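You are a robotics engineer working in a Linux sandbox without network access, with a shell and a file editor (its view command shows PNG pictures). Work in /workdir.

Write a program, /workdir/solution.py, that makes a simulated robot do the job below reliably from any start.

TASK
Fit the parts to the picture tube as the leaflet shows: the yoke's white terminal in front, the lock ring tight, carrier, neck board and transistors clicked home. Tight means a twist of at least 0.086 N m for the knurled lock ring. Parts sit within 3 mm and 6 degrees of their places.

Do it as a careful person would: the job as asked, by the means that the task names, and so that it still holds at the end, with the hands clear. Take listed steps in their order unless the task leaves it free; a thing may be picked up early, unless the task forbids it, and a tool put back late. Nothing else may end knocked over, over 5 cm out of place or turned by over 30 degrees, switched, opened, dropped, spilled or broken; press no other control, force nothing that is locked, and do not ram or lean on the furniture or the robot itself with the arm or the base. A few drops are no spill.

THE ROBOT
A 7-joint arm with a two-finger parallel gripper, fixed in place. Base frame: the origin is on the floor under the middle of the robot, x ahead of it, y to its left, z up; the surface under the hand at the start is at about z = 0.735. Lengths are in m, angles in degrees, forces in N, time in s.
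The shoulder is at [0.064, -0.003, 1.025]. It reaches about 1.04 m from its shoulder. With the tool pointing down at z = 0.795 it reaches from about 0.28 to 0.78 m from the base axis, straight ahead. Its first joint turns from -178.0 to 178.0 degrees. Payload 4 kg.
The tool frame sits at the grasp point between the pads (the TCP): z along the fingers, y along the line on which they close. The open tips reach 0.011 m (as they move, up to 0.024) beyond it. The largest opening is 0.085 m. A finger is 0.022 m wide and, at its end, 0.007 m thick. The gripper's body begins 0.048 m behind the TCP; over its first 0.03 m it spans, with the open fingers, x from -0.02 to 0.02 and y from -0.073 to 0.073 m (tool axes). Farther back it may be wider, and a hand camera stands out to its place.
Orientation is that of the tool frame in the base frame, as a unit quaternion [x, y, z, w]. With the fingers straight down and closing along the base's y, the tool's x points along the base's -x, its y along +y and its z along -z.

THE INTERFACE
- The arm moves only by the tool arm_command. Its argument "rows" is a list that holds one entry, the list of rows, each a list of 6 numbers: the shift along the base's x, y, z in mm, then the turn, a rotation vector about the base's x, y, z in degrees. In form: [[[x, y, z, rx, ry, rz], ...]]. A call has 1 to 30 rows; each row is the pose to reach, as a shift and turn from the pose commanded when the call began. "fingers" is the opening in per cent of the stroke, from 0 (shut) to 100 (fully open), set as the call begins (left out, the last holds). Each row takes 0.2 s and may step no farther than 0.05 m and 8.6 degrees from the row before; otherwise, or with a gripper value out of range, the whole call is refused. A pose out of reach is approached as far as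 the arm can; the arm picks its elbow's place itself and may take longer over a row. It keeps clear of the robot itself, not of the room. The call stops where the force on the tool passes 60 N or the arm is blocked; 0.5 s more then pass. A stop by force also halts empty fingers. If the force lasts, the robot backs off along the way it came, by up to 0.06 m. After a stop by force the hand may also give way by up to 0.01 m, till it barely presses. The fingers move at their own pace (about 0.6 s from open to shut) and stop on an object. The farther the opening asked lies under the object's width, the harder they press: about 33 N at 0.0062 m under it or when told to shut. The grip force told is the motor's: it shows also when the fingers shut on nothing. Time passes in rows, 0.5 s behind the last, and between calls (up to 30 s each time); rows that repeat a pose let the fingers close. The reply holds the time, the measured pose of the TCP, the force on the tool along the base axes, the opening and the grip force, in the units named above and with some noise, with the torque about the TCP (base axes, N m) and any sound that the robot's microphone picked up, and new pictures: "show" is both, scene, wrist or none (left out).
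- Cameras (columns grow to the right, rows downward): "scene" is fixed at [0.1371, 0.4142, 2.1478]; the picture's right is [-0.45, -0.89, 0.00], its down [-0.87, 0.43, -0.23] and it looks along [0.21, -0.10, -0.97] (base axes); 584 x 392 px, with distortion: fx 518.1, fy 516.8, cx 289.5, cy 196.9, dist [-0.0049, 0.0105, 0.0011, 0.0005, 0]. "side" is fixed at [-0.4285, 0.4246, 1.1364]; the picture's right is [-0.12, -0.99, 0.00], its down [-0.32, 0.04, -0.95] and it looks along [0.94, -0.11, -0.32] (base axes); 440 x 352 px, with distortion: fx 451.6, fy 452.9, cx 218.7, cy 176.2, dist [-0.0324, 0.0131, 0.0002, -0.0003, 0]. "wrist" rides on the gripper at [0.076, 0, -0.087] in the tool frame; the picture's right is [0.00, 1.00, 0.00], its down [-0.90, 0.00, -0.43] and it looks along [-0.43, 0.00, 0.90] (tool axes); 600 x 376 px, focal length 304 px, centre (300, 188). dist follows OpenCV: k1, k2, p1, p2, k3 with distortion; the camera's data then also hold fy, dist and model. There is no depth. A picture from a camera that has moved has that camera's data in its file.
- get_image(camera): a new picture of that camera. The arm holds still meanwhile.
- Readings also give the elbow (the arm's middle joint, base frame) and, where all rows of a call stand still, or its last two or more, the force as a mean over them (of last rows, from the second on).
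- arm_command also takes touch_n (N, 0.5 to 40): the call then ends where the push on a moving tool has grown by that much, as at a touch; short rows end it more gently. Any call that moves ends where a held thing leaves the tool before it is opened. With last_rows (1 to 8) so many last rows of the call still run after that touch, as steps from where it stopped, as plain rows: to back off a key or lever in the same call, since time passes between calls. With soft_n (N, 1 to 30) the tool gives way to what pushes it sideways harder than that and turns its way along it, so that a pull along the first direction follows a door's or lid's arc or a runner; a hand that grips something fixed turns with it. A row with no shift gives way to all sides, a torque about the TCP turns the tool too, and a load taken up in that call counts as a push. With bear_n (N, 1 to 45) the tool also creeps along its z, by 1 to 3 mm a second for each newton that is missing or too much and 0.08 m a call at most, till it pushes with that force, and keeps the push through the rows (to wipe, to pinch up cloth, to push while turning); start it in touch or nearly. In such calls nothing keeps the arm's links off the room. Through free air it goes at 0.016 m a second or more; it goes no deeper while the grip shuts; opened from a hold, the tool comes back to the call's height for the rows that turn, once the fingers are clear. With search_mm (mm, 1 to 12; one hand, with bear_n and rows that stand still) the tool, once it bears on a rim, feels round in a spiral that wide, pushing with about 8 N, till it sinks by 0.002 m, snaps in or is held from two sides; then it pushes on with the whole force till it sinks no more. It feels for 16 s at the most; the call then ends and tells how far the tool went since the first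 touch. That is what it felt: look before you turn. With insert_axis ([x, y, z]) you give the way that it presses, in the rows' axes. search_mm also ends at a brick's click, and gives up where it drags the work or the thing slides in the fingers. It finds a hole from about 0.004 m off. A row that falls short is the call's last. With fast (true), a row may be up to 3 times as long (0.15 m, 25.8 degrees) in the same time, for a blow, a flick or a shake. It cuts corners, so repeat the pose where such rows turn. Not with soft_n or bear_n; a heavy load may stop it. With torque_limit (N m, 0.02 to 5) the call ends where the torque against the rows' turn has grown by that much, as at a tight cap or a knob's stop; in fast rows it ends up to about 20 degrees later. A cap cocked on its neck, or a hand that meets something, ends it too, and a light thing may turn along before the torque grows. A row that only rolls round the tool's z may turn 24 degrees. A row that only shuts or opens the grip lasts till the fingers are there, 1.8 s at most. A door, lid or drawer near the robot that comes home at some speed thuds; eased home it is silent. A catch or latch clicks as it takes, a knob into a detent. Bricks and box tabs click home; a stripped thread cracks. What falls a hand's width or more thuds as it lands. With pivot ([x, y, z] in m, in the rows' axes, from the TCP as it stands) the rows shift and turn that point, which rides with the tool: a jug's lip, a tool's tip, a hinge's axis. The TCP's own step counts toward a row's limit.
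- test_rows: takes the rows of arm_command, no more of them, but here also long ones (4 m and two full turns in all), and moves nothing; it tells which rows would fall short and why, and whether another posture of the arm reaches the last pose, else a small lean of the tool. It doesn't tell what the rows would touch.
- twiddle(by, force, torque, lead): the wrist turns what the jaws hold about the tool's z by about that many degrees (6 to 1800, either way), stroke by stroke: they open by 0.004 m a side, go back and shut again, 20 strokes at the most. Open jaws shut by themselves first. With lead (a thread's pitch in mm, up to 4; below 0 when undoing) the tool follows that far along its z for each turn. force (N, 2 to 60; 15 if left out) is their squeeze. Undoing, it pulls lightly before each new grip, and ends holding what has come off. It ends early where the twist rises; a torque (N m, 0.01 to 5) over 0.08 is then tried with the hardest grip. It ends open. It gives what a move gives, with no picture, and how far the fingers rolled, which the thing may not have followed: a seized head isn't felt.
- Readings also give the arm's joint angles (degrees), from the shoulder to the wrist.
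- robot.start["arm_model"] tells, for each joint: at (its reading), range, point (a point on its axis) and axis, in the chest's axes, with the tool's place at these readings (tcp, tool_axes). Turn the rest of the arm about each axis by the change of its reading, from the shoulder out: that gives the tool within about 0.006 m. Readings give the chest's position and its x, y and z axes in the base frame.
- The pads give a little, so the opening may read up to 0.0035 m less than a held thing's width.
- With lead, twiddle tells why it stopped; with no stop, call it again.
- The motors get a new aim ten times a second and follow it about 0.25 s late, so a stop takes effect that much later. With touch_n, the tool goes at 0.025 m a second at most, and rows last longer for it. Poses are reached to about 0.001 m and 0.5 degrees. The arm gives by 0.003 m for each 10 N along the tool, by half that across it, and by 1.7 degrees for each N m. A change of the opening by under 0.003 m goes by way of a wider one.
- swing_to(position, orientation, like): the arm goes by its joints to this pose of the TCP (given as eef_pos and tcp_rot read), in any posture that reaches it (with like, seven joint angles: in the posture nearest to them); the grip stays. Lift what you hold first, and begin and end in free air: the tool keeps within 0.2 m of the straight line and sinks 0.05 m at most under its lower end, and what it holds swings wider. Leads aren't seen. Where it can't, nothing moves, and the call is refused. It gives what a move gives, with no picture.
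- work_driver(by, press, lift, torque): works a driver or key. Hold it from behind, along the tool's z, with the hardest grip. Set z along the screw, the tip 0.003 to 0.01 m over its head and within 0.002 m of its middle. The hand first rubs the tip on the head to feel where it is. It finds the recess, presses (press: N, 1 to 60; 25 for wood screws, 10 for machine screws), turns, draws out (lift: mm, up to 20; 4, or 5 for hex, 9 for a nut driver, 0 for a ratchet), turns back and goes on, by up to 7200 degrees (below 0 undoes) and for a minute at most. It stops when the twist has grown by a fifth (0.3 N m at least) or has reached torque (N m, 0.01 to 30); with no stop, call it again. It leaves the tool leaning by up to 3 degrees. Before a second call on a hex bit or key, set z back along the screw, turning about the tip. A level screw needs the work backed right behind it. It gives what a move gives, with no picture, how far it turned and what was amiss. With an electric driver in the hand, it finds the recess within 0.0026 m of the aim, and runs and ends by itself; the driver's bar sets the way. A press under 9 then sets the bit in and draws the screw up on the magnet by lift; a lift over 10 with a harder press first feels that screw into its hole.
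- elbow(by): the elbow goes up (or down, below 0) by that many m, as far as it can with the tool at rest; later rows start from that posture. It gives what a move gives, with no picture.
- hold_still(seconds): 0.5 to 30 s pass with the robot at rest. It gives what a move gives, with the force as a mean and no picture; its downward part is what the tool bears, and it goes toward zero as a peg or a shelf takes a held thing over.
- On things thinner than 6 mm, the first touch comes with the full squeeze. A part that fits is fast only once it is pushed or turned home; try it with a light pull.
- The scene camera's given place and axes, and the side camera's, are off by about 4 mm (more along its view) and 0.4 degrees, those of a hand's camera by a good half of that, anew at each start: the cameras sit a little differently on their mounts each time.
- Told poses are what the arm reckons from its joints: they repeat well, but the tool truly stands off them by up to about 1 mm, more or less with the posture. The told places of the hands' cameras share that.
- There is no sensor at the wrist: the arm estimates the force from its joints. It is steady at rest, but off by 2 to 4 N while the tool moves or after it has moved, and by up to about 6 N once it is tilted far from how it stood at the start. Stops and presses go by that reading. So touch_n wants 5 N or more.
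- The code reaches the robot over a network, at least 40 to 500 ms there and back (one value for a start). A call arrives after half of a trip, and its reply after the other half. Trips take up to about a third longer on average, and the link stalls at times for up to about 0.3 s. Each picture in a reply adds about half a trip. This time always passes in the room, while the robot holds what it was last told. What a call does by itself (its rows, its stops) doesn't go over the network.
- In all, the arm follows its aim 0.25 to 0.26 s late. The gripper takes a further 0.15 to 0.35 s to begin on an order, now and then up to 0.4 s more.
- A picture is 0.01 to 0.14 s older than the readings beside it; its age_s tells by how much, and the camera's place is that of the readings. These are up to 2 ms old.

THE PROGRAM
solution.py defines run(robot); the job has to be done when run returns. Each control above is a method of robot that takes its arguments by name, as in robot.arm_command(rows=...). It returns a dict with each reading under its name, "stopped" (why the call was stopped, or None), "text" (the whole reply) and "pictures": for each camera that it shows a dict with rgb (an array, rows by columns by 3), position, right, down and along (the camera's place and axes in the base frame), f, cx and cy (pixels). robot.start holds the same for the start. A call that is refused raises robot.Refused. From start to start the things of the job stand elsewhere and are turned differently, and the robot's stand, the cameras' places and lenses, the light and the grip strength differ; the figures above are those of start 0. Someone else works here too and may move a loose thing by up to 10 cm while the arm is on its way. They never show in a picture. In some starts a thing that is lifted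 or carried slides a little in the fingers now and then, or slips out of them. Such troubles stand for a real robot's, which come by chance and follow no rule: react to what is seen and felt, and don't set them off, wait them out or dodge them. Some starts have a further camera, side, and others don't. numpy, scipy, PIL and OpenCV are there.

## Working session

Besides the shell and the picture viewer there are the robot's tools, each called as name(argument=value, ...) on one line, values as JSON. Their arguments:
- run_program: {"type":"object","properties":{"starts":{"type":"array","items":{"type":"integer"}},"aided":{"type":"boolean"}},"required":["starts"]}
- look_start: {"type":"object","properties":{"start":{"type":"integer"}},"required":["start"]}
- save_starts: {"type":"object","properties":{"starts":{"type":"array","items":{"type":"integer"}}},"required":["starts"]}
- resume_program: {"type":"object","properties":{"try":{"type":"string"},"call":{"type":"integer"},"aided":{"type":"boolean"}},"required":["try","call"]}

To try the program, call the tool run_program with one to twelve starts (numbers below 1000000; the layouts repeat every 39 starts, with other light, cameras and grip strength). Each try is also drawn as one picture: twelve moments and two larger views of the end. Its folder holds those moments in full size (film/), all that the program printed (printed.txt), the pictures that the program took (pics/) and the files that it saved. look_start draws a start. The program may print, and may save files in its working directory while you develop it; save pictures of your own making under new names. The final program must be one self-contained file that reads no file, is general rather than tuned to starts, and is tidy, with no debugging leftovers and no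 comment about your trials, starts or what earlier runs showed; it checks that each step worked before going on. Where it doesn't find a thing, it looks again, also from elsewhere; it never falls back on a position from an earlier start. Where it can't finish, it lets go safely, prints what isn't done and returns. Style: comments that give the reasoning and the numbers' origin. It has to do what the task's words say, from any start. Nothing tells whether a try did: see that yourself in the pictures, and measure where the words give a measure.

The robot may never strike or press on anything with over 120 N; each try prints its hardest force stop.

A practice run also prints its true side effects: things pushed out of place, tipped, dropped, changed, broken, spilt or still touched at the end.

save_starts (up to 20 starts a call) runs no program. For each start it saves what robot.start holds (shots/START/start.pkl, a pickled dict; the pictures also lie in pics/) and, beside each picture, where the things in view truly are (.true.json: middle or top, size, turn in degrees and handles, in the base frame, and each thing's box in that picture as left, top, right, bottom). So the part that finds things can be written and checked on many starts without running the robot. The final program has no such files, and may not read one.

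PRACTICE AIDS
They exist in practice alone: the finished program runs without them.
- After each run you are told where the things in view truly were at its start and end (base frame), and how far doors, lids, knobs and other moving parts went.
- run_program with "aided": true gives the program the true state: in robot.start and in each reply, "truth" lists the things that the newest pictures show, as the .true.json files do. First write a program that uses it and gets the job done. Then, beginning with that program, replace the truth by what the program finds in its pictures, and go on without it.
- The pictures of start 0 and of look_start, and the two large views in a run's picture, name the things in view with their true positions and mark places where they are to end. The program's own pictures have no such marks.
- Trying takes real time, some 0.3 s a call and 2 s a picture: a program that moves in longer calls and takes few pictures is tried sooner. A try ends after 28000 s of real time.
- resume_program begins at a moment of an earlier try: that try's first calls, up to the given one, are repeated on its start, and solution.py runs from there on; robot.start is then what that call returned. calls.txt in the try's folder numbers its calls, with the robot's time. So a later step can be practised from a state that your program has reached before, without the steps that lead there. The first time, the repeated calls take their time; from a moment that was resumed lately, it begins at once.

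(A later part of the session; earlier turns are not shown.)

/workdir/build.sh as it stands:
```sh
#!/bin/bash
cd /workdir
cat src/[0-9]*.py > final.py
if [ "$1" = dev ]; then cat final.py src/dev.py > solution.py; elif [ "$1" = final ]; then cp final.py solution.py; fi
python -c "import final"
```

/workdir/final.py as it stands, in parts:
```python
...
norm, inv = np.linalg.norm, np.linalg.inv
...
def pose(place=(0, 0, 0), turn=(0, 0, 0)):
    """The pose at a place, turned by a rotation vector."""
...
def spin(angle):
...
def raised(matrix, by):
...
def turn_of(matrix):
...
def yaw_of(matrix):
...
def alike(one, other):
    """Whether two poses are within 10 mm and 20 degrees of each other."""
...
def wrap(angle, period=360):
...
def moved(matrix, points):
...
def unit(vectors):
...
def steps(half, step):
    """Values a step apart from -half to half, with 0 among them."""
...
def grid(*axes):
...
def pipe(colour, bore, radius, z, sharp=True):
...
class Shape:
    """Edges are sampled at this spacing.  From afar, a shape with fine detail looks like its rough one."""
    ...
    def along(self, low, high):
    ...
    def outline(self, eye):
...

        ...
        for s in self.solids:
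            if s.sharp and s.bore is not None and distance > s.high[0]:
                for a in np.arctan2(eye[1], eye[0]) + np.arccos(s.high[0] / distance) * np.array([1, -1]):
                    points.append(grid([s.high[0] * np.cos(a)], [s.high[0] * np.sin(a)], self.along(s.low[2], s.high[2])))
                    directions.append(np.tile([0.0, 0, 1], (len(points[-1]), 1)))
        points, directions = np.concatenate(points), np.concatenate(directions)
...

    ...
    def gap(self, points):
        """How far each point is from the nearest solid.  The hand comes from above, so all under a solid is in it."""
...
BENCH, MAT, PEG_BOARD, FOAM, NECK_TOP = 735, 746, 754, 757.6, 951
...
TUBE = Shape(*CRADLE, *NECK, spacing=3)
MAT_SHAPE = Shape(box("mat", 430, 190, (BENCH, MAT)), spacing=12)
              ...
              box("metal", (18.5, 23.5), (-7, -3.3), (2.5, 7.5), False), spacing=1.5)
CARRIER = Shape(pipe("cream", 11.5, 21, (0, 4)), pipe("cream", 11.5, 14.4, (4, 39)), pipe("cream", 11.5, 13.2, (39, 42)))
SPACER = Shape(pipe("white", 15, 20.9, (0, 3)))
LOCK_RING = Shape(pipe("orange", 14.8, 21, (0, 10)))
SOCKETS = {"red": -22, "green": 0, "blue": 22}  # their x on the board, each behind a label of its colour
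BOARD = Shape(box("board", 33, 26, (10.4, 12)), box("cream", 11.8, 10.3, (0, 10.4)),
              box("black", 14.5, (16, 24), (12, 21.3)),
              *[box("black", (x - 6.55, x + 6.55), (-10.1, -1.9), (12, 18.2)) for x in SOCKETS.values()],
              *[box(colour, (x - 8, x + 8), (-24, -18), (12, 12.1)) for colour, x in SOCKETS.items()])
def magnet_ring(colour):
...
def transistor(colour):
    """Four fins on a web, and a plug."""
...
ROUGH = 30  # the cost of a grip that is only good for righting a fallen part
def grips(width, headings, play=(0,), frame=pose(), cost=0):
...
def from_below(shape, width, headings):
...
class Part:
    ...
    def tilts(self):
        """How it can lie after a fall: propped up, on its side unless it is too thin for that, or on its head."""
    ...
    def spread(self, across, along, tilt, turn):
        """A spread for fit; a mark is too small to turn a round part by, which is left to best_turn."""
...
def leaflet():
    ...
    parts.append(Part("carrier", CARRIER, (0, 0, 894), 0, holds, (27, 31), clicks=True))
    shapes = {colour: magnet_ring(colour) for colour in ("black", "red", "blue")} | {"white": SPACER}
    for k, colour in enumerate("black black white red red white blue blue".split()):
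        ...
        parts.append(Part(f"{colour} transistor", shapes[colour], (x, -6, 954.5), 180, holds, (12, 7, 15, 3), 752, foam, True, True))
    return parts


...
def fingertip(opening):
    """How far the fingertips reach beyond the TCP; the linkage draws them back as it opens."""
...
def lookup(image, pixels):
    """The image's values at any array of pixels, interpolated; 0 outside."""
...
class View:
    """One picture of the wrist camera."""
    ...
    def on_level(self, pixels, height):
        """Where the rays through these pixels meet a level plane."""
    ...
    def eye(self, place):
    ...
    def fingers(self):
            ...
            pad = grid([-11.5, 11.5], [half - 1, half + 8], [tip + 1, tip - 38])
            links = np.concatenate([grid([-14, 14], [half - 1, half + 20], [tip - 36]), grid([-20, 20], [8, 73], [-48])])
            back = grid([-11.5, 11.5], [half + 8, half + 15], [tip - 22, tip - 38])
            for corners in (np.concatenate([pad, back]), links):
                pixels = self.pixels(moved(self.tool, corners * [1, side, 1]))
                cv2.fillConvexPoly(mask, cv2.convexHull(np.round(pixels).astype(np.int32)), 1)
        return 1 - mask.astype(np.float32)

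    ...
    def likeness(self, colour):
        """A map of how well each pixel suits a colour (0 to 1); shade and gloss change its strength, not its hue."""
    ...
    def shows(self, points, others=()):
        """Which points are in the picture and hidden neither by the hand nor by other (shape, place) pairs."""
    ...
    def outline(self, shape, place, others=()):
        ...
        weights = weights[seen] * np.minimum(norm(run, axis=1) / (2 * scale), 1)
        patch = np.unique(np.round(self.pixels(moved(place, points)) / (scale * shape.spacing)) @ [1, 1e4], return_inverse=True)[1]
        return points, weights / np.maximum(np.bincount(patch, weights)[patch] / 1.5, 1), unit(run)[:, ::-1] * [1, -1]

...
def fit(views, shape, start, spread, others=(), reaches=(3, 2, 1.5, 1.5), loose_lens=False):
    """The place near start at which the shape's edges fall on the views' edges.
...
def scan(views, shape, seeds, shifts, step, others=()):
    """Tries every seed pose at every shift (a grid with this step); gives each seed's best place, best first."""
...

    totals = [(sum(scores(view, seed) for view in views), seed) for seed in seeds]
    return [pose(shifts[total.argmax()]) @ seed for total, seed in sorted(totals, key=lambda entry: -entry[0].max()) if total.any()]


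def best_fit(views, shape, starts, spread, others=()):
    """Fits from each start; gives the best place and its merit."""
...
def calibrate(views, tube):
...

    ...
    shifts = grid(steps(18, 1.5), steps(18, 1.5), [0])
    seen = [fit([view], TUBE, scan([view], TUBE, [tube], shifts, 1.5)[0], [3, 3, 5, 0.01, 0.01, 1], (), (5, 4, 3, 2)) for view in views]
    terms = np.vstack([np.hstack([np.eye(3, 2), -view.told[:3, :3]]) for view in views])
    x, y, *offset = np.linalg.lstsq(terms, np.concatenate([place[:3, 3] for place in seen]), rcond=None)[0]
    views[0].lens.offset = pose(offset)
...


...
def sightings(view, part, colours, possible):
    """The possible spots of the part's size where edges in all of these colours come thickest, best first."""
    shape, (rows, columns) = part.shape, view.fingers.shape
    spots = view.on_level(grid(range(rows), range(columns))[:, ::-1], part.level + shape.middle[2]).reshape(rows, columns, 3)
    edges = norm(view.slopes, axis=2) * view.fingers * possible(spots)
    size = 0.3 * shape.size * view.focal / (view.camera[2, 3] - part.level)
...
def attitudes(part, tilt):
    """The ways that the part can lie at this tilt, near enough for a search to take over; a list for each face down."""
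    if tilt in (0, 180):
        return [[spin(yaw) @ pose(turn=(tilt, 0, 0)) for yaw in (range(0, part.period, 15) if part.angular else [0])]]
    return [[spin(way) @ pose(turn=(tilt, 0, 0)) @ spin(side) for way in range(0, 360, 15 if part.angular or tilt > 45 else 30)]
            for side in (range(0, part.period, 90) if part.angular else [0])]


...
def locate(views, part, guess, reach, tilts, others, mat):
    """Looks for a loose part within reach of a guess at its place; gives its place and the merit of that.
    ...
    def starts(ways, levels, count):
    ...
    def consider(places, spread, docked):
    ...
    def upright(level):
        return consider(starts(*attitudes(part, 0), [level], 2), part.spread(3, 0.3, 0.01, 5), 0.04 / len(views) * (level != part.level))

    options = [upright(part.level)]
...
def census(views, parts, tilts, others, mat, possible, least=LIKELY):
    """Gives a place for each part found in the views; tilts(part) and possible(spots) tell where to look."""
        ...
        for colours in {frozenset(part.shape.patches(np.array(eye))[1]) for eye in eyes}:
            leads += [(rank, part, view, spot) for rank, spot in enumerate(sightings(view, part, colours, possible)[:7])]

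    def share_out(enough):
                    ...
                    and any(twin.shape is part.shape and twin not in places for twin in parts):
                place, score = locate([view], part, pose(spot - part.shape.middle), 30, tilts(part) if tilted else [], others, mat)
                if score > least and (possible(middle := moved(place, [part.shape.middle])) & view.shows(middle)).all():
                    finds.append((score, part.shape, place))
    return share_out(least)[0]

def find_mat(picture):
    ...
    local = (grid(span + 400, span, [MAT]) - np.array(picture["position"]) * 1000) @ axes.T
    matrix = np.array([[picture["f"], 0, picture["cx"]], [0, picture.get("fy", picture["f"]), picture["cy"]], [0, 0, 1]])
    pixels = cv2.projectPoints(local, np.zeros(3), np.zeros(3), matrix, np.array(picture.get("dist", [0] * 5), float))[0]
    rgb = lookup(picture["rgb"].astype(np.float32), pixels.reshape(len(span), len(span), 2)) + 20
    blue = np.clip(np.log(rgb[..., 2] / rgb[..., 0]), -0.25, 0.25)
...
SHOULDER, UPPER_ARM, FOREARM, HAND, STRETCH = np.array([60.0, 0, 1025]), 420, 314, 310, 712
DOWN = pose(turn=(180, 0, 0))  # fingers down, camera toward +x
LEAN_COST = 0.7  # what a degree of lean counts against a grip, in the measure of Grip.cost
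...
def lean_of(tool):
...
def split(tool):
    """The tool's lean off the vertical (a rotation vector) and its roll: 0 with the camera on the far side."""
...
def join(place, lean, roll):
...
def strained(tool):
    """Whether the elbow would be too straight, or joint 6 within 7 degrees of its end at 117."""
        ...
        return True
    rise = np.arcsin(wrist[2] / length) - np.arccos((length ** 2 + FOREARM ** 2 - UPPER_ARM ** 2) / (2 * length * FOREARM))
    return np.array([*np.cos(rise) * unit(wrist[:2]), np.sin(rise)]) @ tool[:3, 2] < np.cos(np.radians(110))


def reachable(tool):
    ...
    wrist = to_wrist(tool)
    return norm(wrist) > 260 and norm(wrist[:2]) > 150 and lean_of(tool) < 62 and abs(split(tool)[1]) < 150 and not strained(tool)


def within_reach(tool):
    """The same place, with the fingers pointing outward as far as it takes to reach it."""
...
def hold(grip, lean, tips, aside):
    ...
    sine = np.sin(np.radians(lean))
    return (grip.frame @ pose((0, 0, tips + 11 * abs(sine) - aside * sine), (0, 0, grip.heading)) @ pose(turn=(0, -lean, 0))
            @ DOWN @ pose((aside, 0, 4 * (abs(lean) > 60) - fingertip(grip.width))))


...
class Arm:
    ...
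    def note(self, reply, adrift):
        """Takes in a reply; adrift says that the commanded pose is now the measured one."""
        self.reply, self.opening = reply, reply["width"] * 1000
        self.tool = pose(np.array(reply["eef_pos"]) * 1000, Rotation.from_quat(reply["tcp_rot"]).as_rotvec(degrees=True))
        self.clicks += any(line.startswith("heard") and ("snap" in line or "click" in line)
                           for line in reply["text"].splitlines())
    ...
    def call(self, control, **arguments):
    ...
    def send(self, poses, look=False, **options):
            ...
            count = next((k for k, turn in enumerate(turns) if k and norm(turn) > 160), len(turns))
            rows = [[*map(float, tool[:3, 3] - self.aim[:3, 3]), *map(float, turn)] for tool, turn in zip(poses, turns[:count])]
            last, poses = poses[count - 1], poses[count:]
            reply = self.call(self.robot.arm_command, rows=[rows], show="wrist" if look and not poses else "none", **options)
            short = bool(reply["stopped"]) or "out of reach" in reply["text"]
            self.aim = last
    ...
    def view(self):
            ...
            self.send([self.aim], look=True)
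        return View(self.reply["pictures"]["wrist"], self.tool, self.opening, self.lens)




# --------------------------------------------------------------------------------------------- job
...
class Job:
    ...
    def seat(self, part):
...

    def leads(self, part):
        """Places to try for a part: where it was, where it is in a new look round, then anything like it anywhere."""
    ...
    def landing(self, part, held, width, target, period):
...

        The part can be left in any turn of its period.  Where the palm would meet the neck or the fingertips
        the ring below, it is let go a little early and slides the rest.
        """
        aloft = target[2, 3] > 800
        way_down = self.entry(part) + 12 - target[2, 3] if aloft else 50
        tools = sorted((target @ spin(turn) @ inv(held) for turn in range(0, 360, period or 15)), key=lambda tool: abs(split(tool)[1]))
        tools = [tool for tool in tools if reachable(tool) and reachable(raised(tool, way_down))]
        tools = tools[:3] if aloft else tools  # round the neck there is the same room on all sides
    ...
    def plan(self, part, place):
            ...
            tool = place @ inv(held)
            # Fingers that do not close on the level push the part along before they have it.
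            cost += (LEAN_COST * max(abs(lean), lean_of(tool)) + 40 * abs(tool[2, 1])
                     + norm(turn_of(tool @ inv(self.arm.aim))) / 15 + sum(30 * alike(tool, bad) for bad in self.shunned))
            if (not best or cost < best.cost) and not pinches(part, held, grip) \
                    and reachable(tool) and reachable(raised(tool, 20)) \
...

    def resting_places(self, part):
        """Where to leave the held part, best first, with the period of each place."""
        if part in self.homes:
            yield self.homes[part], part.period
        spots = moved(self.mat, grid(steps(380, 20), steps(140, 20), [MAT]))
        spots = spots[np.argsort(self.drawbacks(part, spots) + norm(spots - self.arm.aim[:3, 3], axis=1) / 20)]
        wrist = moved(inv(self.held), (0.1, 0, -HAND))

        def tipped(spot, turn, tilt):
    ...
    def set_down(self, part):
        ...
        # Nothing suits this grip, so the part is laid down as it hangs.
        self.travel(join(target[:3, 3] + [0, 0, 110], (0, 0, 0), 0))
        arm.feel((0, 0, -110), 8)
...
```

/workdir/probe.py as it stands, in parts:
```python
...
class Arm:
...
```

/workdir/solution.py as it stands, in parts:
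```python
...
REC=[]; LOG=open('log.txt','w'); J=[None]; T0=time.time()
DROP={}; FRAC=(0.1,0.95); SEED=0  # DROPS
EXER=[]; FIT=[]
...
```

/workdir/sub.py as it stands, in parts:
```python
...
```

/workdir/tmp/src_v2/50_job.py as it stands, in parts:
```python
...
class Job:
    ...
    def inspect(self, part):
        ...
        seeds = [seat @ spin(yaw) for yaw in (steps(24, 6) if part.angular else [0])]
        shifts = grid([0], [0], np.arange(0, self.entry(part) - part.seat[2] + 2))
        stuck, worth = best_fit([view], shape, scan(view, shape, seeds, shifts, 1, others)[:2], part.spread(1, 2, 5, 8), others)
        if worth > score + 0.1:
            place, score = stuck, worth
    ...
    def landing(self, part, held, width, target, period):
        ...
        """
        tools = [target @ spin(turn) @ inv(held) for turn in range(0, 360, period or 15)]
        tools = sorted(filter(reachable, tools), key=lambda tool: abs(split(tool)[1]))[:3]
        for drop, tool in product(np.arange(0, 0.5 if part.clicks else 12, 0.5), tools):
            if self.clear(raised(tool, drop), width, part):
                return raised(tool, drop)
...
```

View /workdir/tmp/o.png

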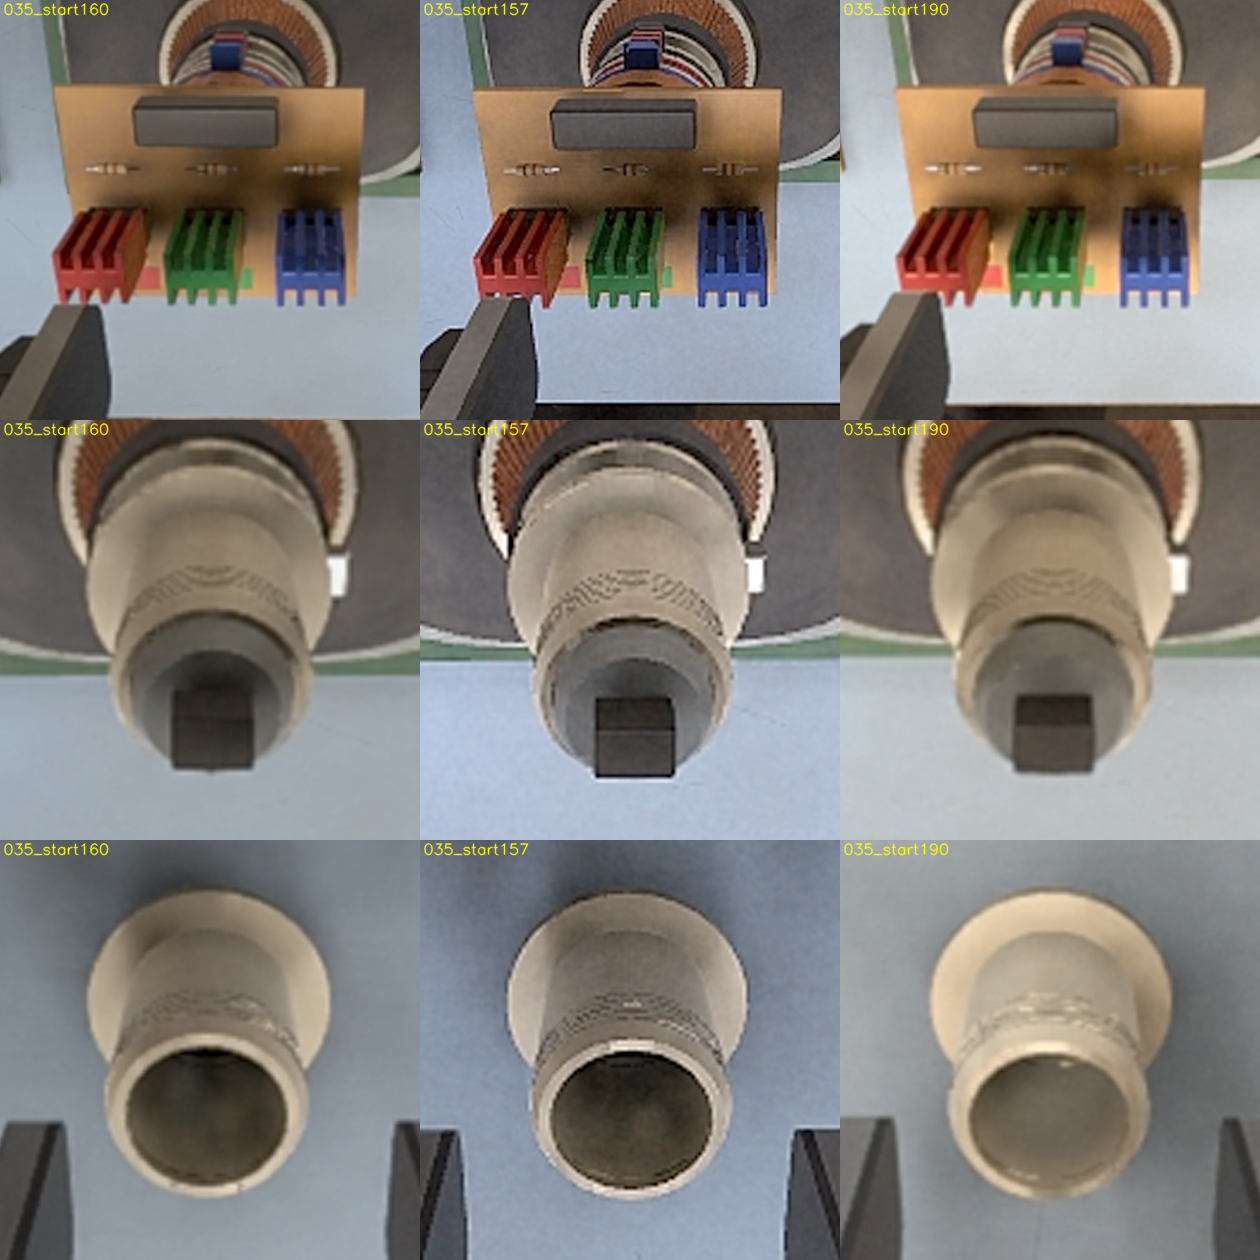

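```bash
cd /workdir; cat > tmp/e.py <<'P'
from sub import *
# keep the turn as laid out
sub('V','''    if tilt in (0, 180):
        return [[spin(yaw) @ pose(turn=(tilt, 0, 0)) for yaw in (range(0, part.period, 15) if part.angular else [0])]]
    return [[spin(way) @ pose(turn=(tilt, 0, 0)) @ spin(side) for way in range(0, 360, 15 if part.angular or tilt > 45 else 30)]
            for side in (range(0, part.period, 90) if part.angular else [0])]
''','''    tipped, turns = pose(turn=(tilt, 0, 0)), part.period if part.angular else 1
    if tilt in (0, 180):
        return [[spin(yaw) @ tipped for yaw in wrap(np.arange(0, turns, 15), turns)]]
    ways = range(0, 360, 15 if part.angular or tilt > 45 else 30)
    return [[spin(way) @ tipped @ spin(side) for way in ways] for side in range(0, turns, 90)]
''')
sub('V','''                place, score = locate([view], part, pose(spot - part.shape.middle), 30, tilts(part) if tilted else [], others, mat)
                if score > least and (possible(middle := moved(place, [part.shape.middle])) & view.shows(middle)).all():
                    finds.append((score, part.shape, place))
''','''                guess = pose(spot, turn_of(mat)) @ pose(-part.shape.middle)
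                place, score = locate([view], part, guess, 30, tilts(part) if tilted else [], others, mat)
                if score > least:
                    middle = moved(place, [part.shape.middle])
                    if (possible(middle) & view.shows(middle)).all():
                        finds.append((score, part.shape, place))
''')
sub('J','''        The part can be left in any turn of its period.  Where the palm would meet the neck or the fingertips
        the ring below, it is let go a little early and slides the rest.
''','''        Any turn of its period will do; the one it was laid out in comes first, unless the hand must roll far for it.
        Where the palm would meet the neck or the fingertips the ring below, it is let go early and slides the rest.
''')
sub('J','''        tools = sorted((target @ spin(turn) @ inv(held) for turn in range(0, 360, period or 15)), key=lambda tool: abs(split(tool)[1]))
''','''        tools = [target @ spin(turn) @ inv(held) for turn in range(0, 360, period or 15)]
        first = tools[0]
        tools.sort(key=lambda tool: abs(split(tool)[1]) - 120 * (aloft and tool is first))
''')
# long lines
sub('M','''            if s.sharp and s.bore is not None and distance > s.high[0]:
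                for a in np.arctan2(eye[1], eye[0]) + np.arccos(s.high[0] / distance) * np.array([1, -1]):
                    points.append(grid([s.high[0] * np.cos(a)], [s.high[0] * np.sin(a)], self.along(s.low[2], s.high[2])))
''','''            radius = s.high[0]
            if s.sharp and s.bore is not None and distance > radius:  # the two lines where sight grazes a pipe
                for a in np.arctan2(eye[1], eye[0]) + np.arccos(radius / distance) * np.array([1, -1]):
                    points.append(grid([radius * np.cos(a)], [radius * np.sin(a)], self.along(s.low[2], s.high[2])))
''')
sub('M','''CARRIER = Shape(pipe("cream", 11.5, 21, (0, 4)), pipe("cream", 11.5, 14.4, (4, 39)), pipe("cream", 11.5, 13.2, (39, 42)))''',
'''CARRIER = Shape(pipe("cream", 11.5, 21, (0, 4)), pipe("cream", 11.5, 14.4, (4, 39)),
                pipe("cream", 11.5, 13.2, (39, 42)))''')
between('M','''    shapes = {colour: magnet_ring(colour)''','''    return parts''','''    magnets = {colour: magnet_ring(colour) for colour in ("black", "red", "blue")}
    for k, colour in enumerate("black black white red red white blue blue".split()):
        if colour in magnets:
            name, shape, period = f"{colour} magnet ring", magnets[colour], 180
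            holds = grips(42, (90, 270), (0, 12, 24, 36)) + grips(54, (0, 180), cost=15)
        else:
            name, shape, period, holds = "white spacer", SPACER, 0, grips(42, all_round)
        parts.append(Part(name, shape, (0, 0, 898 + 3 * k), period, holds, (-3.5, -2, 0.8), 764, peg, reversible=True))
    parts.append(Part("lock ring", LOCK_RING, (0, 0, 922), 0, grips(42, all_round), (2, 4), reversible=True, thread=6))
    holds = grips(52, (0, 180)) + grips(66, (90, 270), cost=10)
    holds += from_below(BOARD, 52, (0, 180)) + from_below(BOARD, 66, (90, 270))
    parts.append(Part("neck board", BOARD, (0, 0, 942), 360, holds, (4, 6), clicks=True, angular=True))
    for colour, x in SOCKETS.items():
        shape = transistor(colour)
        holds = grips(12, (0, 180)) + grips(14, (90, 270), cost=10)
        holds += from_below(shape, 12, (0, 180)) + from_below(shape, 14, (90, 270))
        for side in range(0, 360, 90):  # one that lies along a wall is taken by its ends, the tips 3 past its axis
            frame = spin(side) @ pose((0, 0, 13.35), (90, 0, 0)) @ pose((0, 0, -18))
            holds += grips(25.3, (0, 180), frame=frame, cost=2 * ROUGH)
        parts.append(Part(f"{colour} transistor", shape, (x, -6, 954.5), 180, holds, (12, 7, 15, 3), 752, foam,
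                          clicks=True, angular=True))
''')
sub('V','''            links = np.concatenate([grid([-14, 14], [half - 1, half + 20], [tip - 36]), grid([-20, 20], [8, 73], [-48])])
            back = grid([-11.5, 11.5], [half + 8, half + 15], [tip - 22, tip - 38])
            for corners in (np.concatenate([pad, back]), links):
''','''            back = grid([-11.5, 11.5], [half + 8, half + 15], [tip - 22, tip - 38])
            joint, palm = grid([-14, 14], [half - 1, half + 20], [tip - 36]), grid([-20, 20], [8, 73], [-48])
            for corners in (np.concatenate([pad, back]), np.concatenate([joint, palm])):
''')
sub('V','''        patch = np.unique(np.round(self.pixels(moved(place, points)) / (scale * shape.spacing)) @ [1, 1e4], return_inverse=True)[1]
''','''        cells = np.round(self.pixels(moved(place, points)) / (scale * shape.spacing))
        patch = np.unique(cells @ [1, 1e4], return_inverse=True)[1]
''')
sub('V','''    return [pose(shifts[total.argmax()]) @ seed for total, seed in sorted(totals, key=lambda entry: -entry[0].max()) if total.any()]
''','''    totals.sort(key=lambda entry: -entry[0].max())
    return [pose(shifts[total.argmax()]) @ seed for total, seed in totals if total.any()]
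''')
sub('V','''    seen = [fit([view], TUBE, scan([view], TUBE, [tube], shifts, 1.5)[0], [3, 3, 5, 0.01, 0.01, 1], (), (5, 4, 3, 2)) for view in views]
''','''    seen = [fit([view], TUBE, scan([view], TUBE, [tube], shifts, 1.5)[0], [3, 3, 5, 0.01, 0.01, 1], (), (5, 4, 3, 2))
            for view in views]
''')
sub('V','''            colour = lookup(view.likeness(shape.solids[-1].colour), view.pixels(moved(turned, faces @ turns))).mean(1) \\
                if len(faces) else 1
''','''            likeness = view.likeness(shape.solids[-1].colour)
            colour = lookup(likeness, view.pixels(moved(turned, faces @ turns))).mean(1) if len(faces) else 1
''')
sub('V','''    spots = view.on_level(grid(range(rows), range(columns))[:, ::-1], part.level + shape.middle[2]).reshape(rows, columns, 3)
''','''    pixels = grid(range(rows), range(columns))[:, ::-1].reshape(rows, columns, 2)
    spots = view.on_level(pixels, part.level + shape.middle[2])
''')
sub('V','''        return consider(starts(*attitudes(part, 0), [level], 2), part.spread(3, 0.3, 0.01, 5), 0.04 / len(views) * (level != part.level))
''','''        docked = 0.04 / len(views) * (level != part.level)
        return consider(starts(*attitudes(part, 0), [level], 2), part.spread(3, 0.3, 0.01, 5), docked)
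''')
sub('V','''            leads += [(rank, part, view, spot) for rank, spot in enumerate(sightings(view, part, colours, possible)[:7])]
''','''            spots = sightings(view, part, colours, possible)[:7]
            leads += [(rank, part, view, spot) for rank, spot in enumerate(spots)]
''')
sub('V','''    matrix = np.array([[picture["f"], 0, picture["cx"]], [0, picture.get("fy", picture["f"]), picture["cy"]], [0, 0, 1]])
    pixels = cv2.projectPoints(local, np.zeros(3), np.zeros(3), matrix, np.array(picture.get("dist", [0] * 5), float))[0]
''','''    fx, fy, distortion = picture["f"], picture.get("fy", picture["f"]), np.array(picture.get("dist", [0] * 5), float)
    matrix = np.array([[fx, 0, picture["cx"]], [0, fy, picture["cy"]], [0, 0, 1]])
    pixels = cv2.projectPoints(local, np.zeros(3), np.zeros(3), matrix, distortion)[0]
''')
sub('A','''    rise = np.arcsin(wrist[2] / length) - np.arccos((length ** 2 + FOREARM ** 2 - UPPER_ARM ** 2) / (2 * length * FOREARM))
    return np.array([*np.cos(rise) * unit(wrist[:2]), np.sin(rise)]) @ tool[:3, 2] < np.cos(np.radians(110))
''','''    bend = np.arccos((length ** 2 + FOREARM ** 2 - UPPER_ARM ** 2) / (2 * length * FOREARM))
    rise = np.arcsin(wrist[2] / length) - bend
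    forearm = np.array([*np.cos(rise) * unit(wrist[:2]), np.sin(rise)])
    return forearm @ tool[:3, 2] < np.cos(np.radians(110))
''')
sub('A','''    return norm(wrist) > 260 and norm(wrist[:2]) > 150 and lean_of(tool) < 62 and abs(split(tool)[1]) < 150 and not strained(tool)
''','''    return (norm(wrist) > 260 and norm(wrist[:2]) > 150 and lean_of(tool) < 62 and abs(split(tool)[1]) < 150
            and not strained(tool))
''')
sub('A','''    return (grip.frame @ pose((0, 0, tips + 11 * abs(sine) - aside * sine), (0, 0, grip.heading)) @ pose(turn=(0, -lean, 0))
            @ DOWN @ pose((aside, 0, 4 * (abs(lean) > 60) - fingertip(grip.width))))
''','''    end = grip.frame @ pose((0, 0, tips + 11 * abs(sine) - aside * sine), (0, 0, grip.heading))
    return end @ pose(turn=(0, -lean, 0)) @ DOWN @ pose((aside, 0, 4 * (abs(lean) > 60) - fingertip(grip.width)))
''')
sub('A','''        self.tool = pose(np.array(reply["eef_pos"]) * 1000, Rotation.from_quat(reply["tcp_rot"]).as_rotvec(degrees=True))
''','''        turn = Rotation.from_quat(reply["tcp_rot"]).as_rotvec(degrees=True)
        self.tool = pose(np.array(reply["eef_pos"]) * 1000, turn)
''')
sub('A','''            rows = [[*map(float, tool[:3, 3] - self.aim[:3, 3]), *map(float, turn)] for tool, turn in zip(poses, turns[:count])]
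            last, poses = poses[count - 1], poses[count:]
            reply = self.call(self.robot.arm_command, rows=[rows], show="wrist" if look and not poses else "none", **options)
''','''            rows = [[*(poses[k] - self.aim)[:3, 3].tolist(), *turns[k].tolist()] for k in range(count)]
            last, poses = poses[count - 1], poses[count:]
            show = "wrist" if look and not poses else "none"
            reply = self.call(self.robot.arm_command, rows=[rows], show=show, **options)
''')
sub('A','''        return View(self.reply["pictures"]["wrist"], self.tool, self.opening, self.lens)



''','''        return View(self.reply["pictures"]["wrist"], self.tool, self.opening, self.lens)

''')
P
./py tmp/e.py; ./build.sh dev; awk 'length>120 {print FILENAME":"FNR": "$0}' src/[0-9]*.py; grep -n -B4 -A2 -- "# -----" final.py | grep -v "^--$" | cut -c1-60
```

```text
src/50_job.py:66:         return all(shape.gap(moved(inv(place), points)).min() >= margin for shape, place, margin in self.obstacles(part))
src/50_job.py:114:         self.mat = fit(overhead, MAT_SHAPE, self.mat, [20, 20, 0.01, 0.01, 0.01, 2], self.scenery(), (25, 20, 12, 6, 3, 2))
src/50_job.py:145:             self.tube = fit([view], TUBE, pose(moved(place, TUBE.middle) * [1, 1, 0], (0, 0, yaw_of(place))), FLAT, others)
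src/50_job.py:170:         """Which spots are on the mat or near it, but off the tube and off the leaflet, whose drawings look like parts."""
src/50_job.py:173:         return (np.abs(along) < 600) & (across > -190) & ((behind < -12) | (behind < 150) & (np.abs(beside) > 220 + behind / 2)) \
src/50_job.py:179:         for part, place in census(views, self.parts[len(self.fitted):], self.tilts, self.scenery(), self.mat, self.on_bench).items():
src/50_job.py:251:         slid, worth = best_fit([view], shape, scan([view], shape, seeds, shifts, 1, others)[:3], part.spread(2, 2, 5, 8), others)
src/50_job.py:266:         starts = scan(views[-1:], shape, seeds, grid([0], [0], np.arange(0, self.entry(part) - part.seat[2] + 2)), 1, others)
src/50_job.py:273:         """Looks at the part on the tube and notes its place there, if any; tells whether it is this far over its seat."""
src/50_job.py:323:                      + norm(turn_of(tool @ inv(self.arm.aim))) / 15 + sum(30 * alike(tool, bad) for bad in self.shunned))
src/50_job.py:343:         """How badly spots suit a loose part: it wants 80 of room all round and 50 of mat, 400 to 580 from the shoulder."""
src/50_job.py:357:             attitude = spin(bearing(spot) + turn) @ pose(turn=(0, -tilt, 0)) @ spin(-np.degrees(np.arctan2(*wrist[1::-1])))
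src/50_job.py:384:             if plan and (self.threaded(part, place) or last and last.width == plan.width and alike(last.tool, plan.tool)):
src/50_job.py:413:         tools = [within_reach(join(middle, (0, 0, 0), roll)) @ pose((0, 0, -fingertip(0))) for roll in (0, 45, -45, 90, -90)]
src/50_job.py:452:         cramped = self.held is not None and part.angular and not self.clear(raised(arm.tool, 3), [self.width + SPARE], part)
src/50_job.py:502:         """Lowers the held part till the tool is at this pose; tells whether it got there, with a click if one is due."""
17-
18-norm, inv = np.linalg.norm, np.linalg.inv
19-
20-
21:# -------------------------------------------------------
22-
23-def pose(place=(0, 0, 0), turn=(0, 0, 0)):
77-def grid(*axes):
78-    return np.stack(np.meshgrid(*axes, indexing="ij"), -1
79-
80-
81:# -------------------------------------------------------
82-
83-# A box has no bore; a pipe stands on the z axis and has 
255-    return Shape(*fins, box(colour, 6.15, 2.3, (6.2, 26)
256-                 rough=Shape(box(colour, 6.4, 5, (6, 26)
257-
258-
259:# ------------------------------------------------------
260-
261-# heading: where the camera's side of the hand points in
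344-                          clicks=True, angular=True))
345-    return parts
346-
347-
348:# ------------------------------------------------------
349-
350-LIKELY = 0.22  # the least merit taken for a part; one i
822-    line = max(lines, key=lambda foot: contrast(foot, 40
823-    return max((line @ pose((along, 0, 0)) for along in 
824-
825-
826:# ------------------------------------------------------
827-
828-# From the arm's model: its first two axes meet here, th
1048-
1049-
1050-
1051-
1052:# -----------------------------------------------------
1053-
1054-HIGH = 1030  # at this height of the TCP a held part clTraceback (most recent call last):
  File "/workdir/tmp/e.py", line 137, in <module>
    sub('A','''        return View(self.reply["pictures"]["wrist"], self.tool, self.opening, self.lens)
    ~~~^^^^^^^^^^^^^^^^^^^^^^^^^^^^^^^^^^^^^^^^^^^^^^^^^^^^^^^^^^^^^^^^^^^^^^^^^^^^^^^^^^^^^^^^^^^^^^^^
    
    
    ...<3 lines>...
    
    
    ''')
    ^^^^
  File "/workdir/sub.py", line 3, in sub
    s=open(path).read(); assert s.count(old)==1,(path,old,s.count(old)); open(path,'w').write(s.replace(old,new))
                                ^^^^^^^^^^^^^^^
AssertionError: ('src/40_arm.py', '        return View(self.reply["pictures"]["wrist"], self.tool, self.opening, self.lens)\n\n\n\n', 0)
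```

```bash
cd /workdir; cat > tmp/e.py <<'P'
from sub import *
s=open('src/50_job.py').read(); open('src/50_job.py','w').write(s.lstrip('\n'))
s=open('src/40_arm.py').read(); open('src/40_arm.py','w').write(s.rstrip('\n')+'\n\n\n')
sub('J','''        return all(shape.gap(moved(inv(place), points)).min() >= margin for shape, place, margin in self.obstacles(part))
''','''        return all(shape.gap(moved(inv(place), points)).min() >= margin
                   for shape, place, margin in self.obstacles(part))
''')
sub('J','''        self.mat = fit(overhead, MAT_SHAPE, self.mat, [20, 20, 0.01, 0.01, 0.01, 2], self.scenery(), (25, 20, 12, 6, 3, 2))
''','''        spread = [20, 20, 0.01, 0.01, 0.01, 2]  # the overhead camera's error, 1.4 m away
        self.mat = fit(overhead, MAT_SHAPE, self.mat, spread, self.scenery(), (25, 20, 12, 6, 3, 2))
''')
sub('J','''            self.tube = fit([view], TUBE, pose(moved(place, TUBE.middle) * [1, 1, 0], (0, 0, yaw_of(place))), FLAT, others)
''','''            upright = pose(moved(place, TUBE.middle) * [1, 1, 0], (0, 0, yaw_of(place)))
            self.tube = fit([view], TUBE, upright, FLAT, others)
''')
between('J','''        """Which spots are on the mat or near it''','''    def leads(''','''        """Which spots are on or near the mat, but off the tube and off the leaflet, whose drawings look like parts."""
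        along, across, _ = np.moveaxis(moved(inv(self.mat), spots), -1, 0)
        beside, behind, _ = np.moveaxis(moved(inv(self.leaflet), spots), -1, 0)
        off_leaflet = (behind < -12) | (behind < 150) & (np.abs(beside) > 220 + behind / 2)
        off_tube = (np.abs(moved(inv(self.tube), spots)[..., :2]) > TUBE.high[:2] + 5).any(-1)
        return (np.abs(along) < 600) & (across > -190) & off_leaflet & off_tube

    def take_stock(self, views):
        """Notes where the loose parts are."""
        loose, self.places = self.parts[len(self.fitted):], {}
        for part, place in census(views, loose, self.tilts, self.scenery(), self.mat, self.on_bench).items():
            self.note(part, place)

''')
sub('J','''        slid, worth = best_fit([view], shape, scan([view], shape, seeds, shifts, 1, others)[:3], part.spread(2, 2, 5, 8), others)
''','''        starts = scan([view], shape, seeds, shifts, 1, others)
        slid, worth = best_fit([view], shape, starts[:3], part.spread(2, 2, 5, 8), others)
''')
sub('J','''        starts = scan(views[-1:], shape, seeds, grid([0], [0], np.arange(0, self.entry(part) - part.seat[2] + 2)), 1, others)
''','''        shifts = grid([0], [0], np.arange(0, self.entry(part) - part.seat[2] + 2))
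        starts = scan(views[-1:], shape, seeds, shifts, 1, others)
''')
sub('J','''"""Looks at the part on the tube and notes its place there, if any; tells whether it is this far over its seat."""''',
'''"""Looks for the part on the tube and notes its place there; tells whether it is this far over its seat."""''')
sub('J','''            # Fingers that do not close on the level push the part along before they have it.
            cost += (LEAN_COST * max(abs(lean), lean_of(tool)) + 40 * abs(tool[2, 1])
                     + norm(turn_of(tool @ inv(self.arm.aim))) / 15 + sum(30 * alike(tool, bad) for bad in self.shunned))
''','''            cost += LEAN_COST * max(abs(lean), lean_of(tool)) + norm(turn_of(tool @ inv(self.arm.aim))) / 15
            cost += 40 * abs(tool[2, 1])  # fingers that do not close on the level push the part before they have it
            cost += sum(30 * alike(tool, bad) for bad in self.shunned)
''')
sub('J','''"""How badly spots suit a loose part: it wants 80 of room all round and 50 of mat, 400 to 580 from the shoulder."""''',
'''"""How badly spots suit a loose part, which wants 80 of room, 50 of mat and 400 to 580 to the shoulder."""''')
sub('J','''        wrist = moved(inv(self.held), (0.1, 0, -HAND))
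''','''        x, y, _ = moved(inv(self.held), (0.1, 0, -HAND))
        facing = spin(-np.degrees(np.arctan2(y, x)))  # this puts the wrist on the part's +x side
''')
sub('J','''@ pose(turn=(0, -tilt, 0)) @ spin(-np.degrees(np.arctan2(*wrist[1::-1])))
''','''@ pose(turn=(0, -tilt, 0)) @ facing
''')
sub('J','''            if plan and (self.threaded(part, place) or last and last.width == plan.width and alike(last.tool, plan.tool)):
                return plan
''','''            confirmed = plan and last and last.width == plan.width and alike(last.tool, plan.tool)
            if confirmed or plan and self.threaded(part, place):
                return plan
''')
sub('J','''        tools = [within_reach(join(middle, (0, 0, 0), roll)) @ pose((0, 0, -fingertip(0))) for roll in (0, 45, -45, 90, -90)]
''','''        back = pose((0, 0, -fingertip(0)))
        tools = [within_reach(join(middle, (0, 0, 0), roll)) @ back for roll in (0, 45, -45, 90, -90)]
''')
sub('J','''        cramped = self.held is not None and part.angular and not self.clear(raised(arm.tool, 3), [self.width + SPARE], part)
''','''        cramped = self.held is not None and part.angular \\
            and not self.clear(raised(arm.tool, 3), [self.width + SPARE], part)
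''')
sub('J','''"""Lowers the held part till the tool is at this pose; tells whether it got there, with a click if one is due."""''',
'''"""Lowers the held part till the tool is at this pose; tells whether it got there, with any click due."""''')
# free spots apart, so that the last resort of set_down always has one
sub('J','''    def resting_places(self, part):
        """Where to leave the held part, best first, with the period of each place."""
        if part in self.homes:
            yield self.homes[part], part.period
        spots = moved(self.mat, grid(steps(380, 20), steps(140, 20), [MAT]))
        spots = spots[np.argsort(self.drawbacks(part, spots) + norm(spots - self.arm.aim[:3, 3], axis=1) / 20)]
''','''    def free_spots(self, part):
        """Spots on the mat for a loose part, best first."""
        spots = moved(self.mat, grid(steps(380, 20), steps(140, 20), [MAT]))
        return spots[np.argsort(self.drawbacks(part, spots) + norm(spots - self.arm.aim[:3, 3], axis=1) / 20)]

    def resting_places(self, part):
        """Where to leave the held part, best first, with the period of each place."""
        if part in self.homes:
            yield self.homes[part], part.period
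        spots = self.free_spots(part)
''')
sub('J','''self.travel(join(target[:3, 3] + [0, 0, 110], (0, 0, 0), 0))''','''self.travel(join(self.free_spots(part)[0] + [0, 0, 110], (0, 0, 0), 0))''')
P
./py tmp/e.py; ./build.sh dev; awk 'length>120 {print FILENAME":"FNR": "$0}' src/[0-9]*.py; wc -l final.py; python - <<'P'
import ast,re
src=open('/workdir/final.py').read(); t=ast.parse(src)
names=[n.name for n in ast.walk(t) if isinstance(n,(ast.FunctionDef,ast.ClassDef))]+[x.id for n in t.body if isinstance(n,ast.Assign) for tt in n.targets for x in ast.walk(tt) if isinstance(x,ast.Name)]
print([n for n in names if len(re.findall(r'\b'+n+r'\b',src))<2])
for f in ast.walk(t):
    if isinstance(f,ast.FunctionDef):
        st={x.id for x in ast.walk(f) if isinstance(x,ast.Name) and isinstance(x.ctx,ast.Store)}|{a.arg for a in f.args.args}
        ld={x.id for x in ast.walk(f) if isinstance(x,ast.Name) and isinstance(x.ctx,ast.Load)}
        if st-ld-{'_','self'}: print(f.name,st-ld-{'_','self'})
P
./py evcen0.py 157 160 171 190
```

```text
1718 final.py
[]
035_start157 10s; 035_start160 12s MISSING [] BAD [('clamp', 8)]
; 035_start171 14s MISSING [] BAD [('clamp', 12)]
; 035_start190 22s MISSING [] BAD [('clamp', 7)]
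```

```bash
cd /workdir; ./build.sh dev; sed -i "s/^DROP={}; FRAC=(0.1,0.95)/DROP={'magnet':0.05,'spacer':0.05,'*':0.2}; FRAC=(0.0,0.9)/" solution.py; grep -n "^DROP" solution.py
```

```text
1725:DROP={'magnet':0.05,'spacer':0.05,'*':0.2}; FRAC=(0.0,0.9); SEED=0  # DROPS
```

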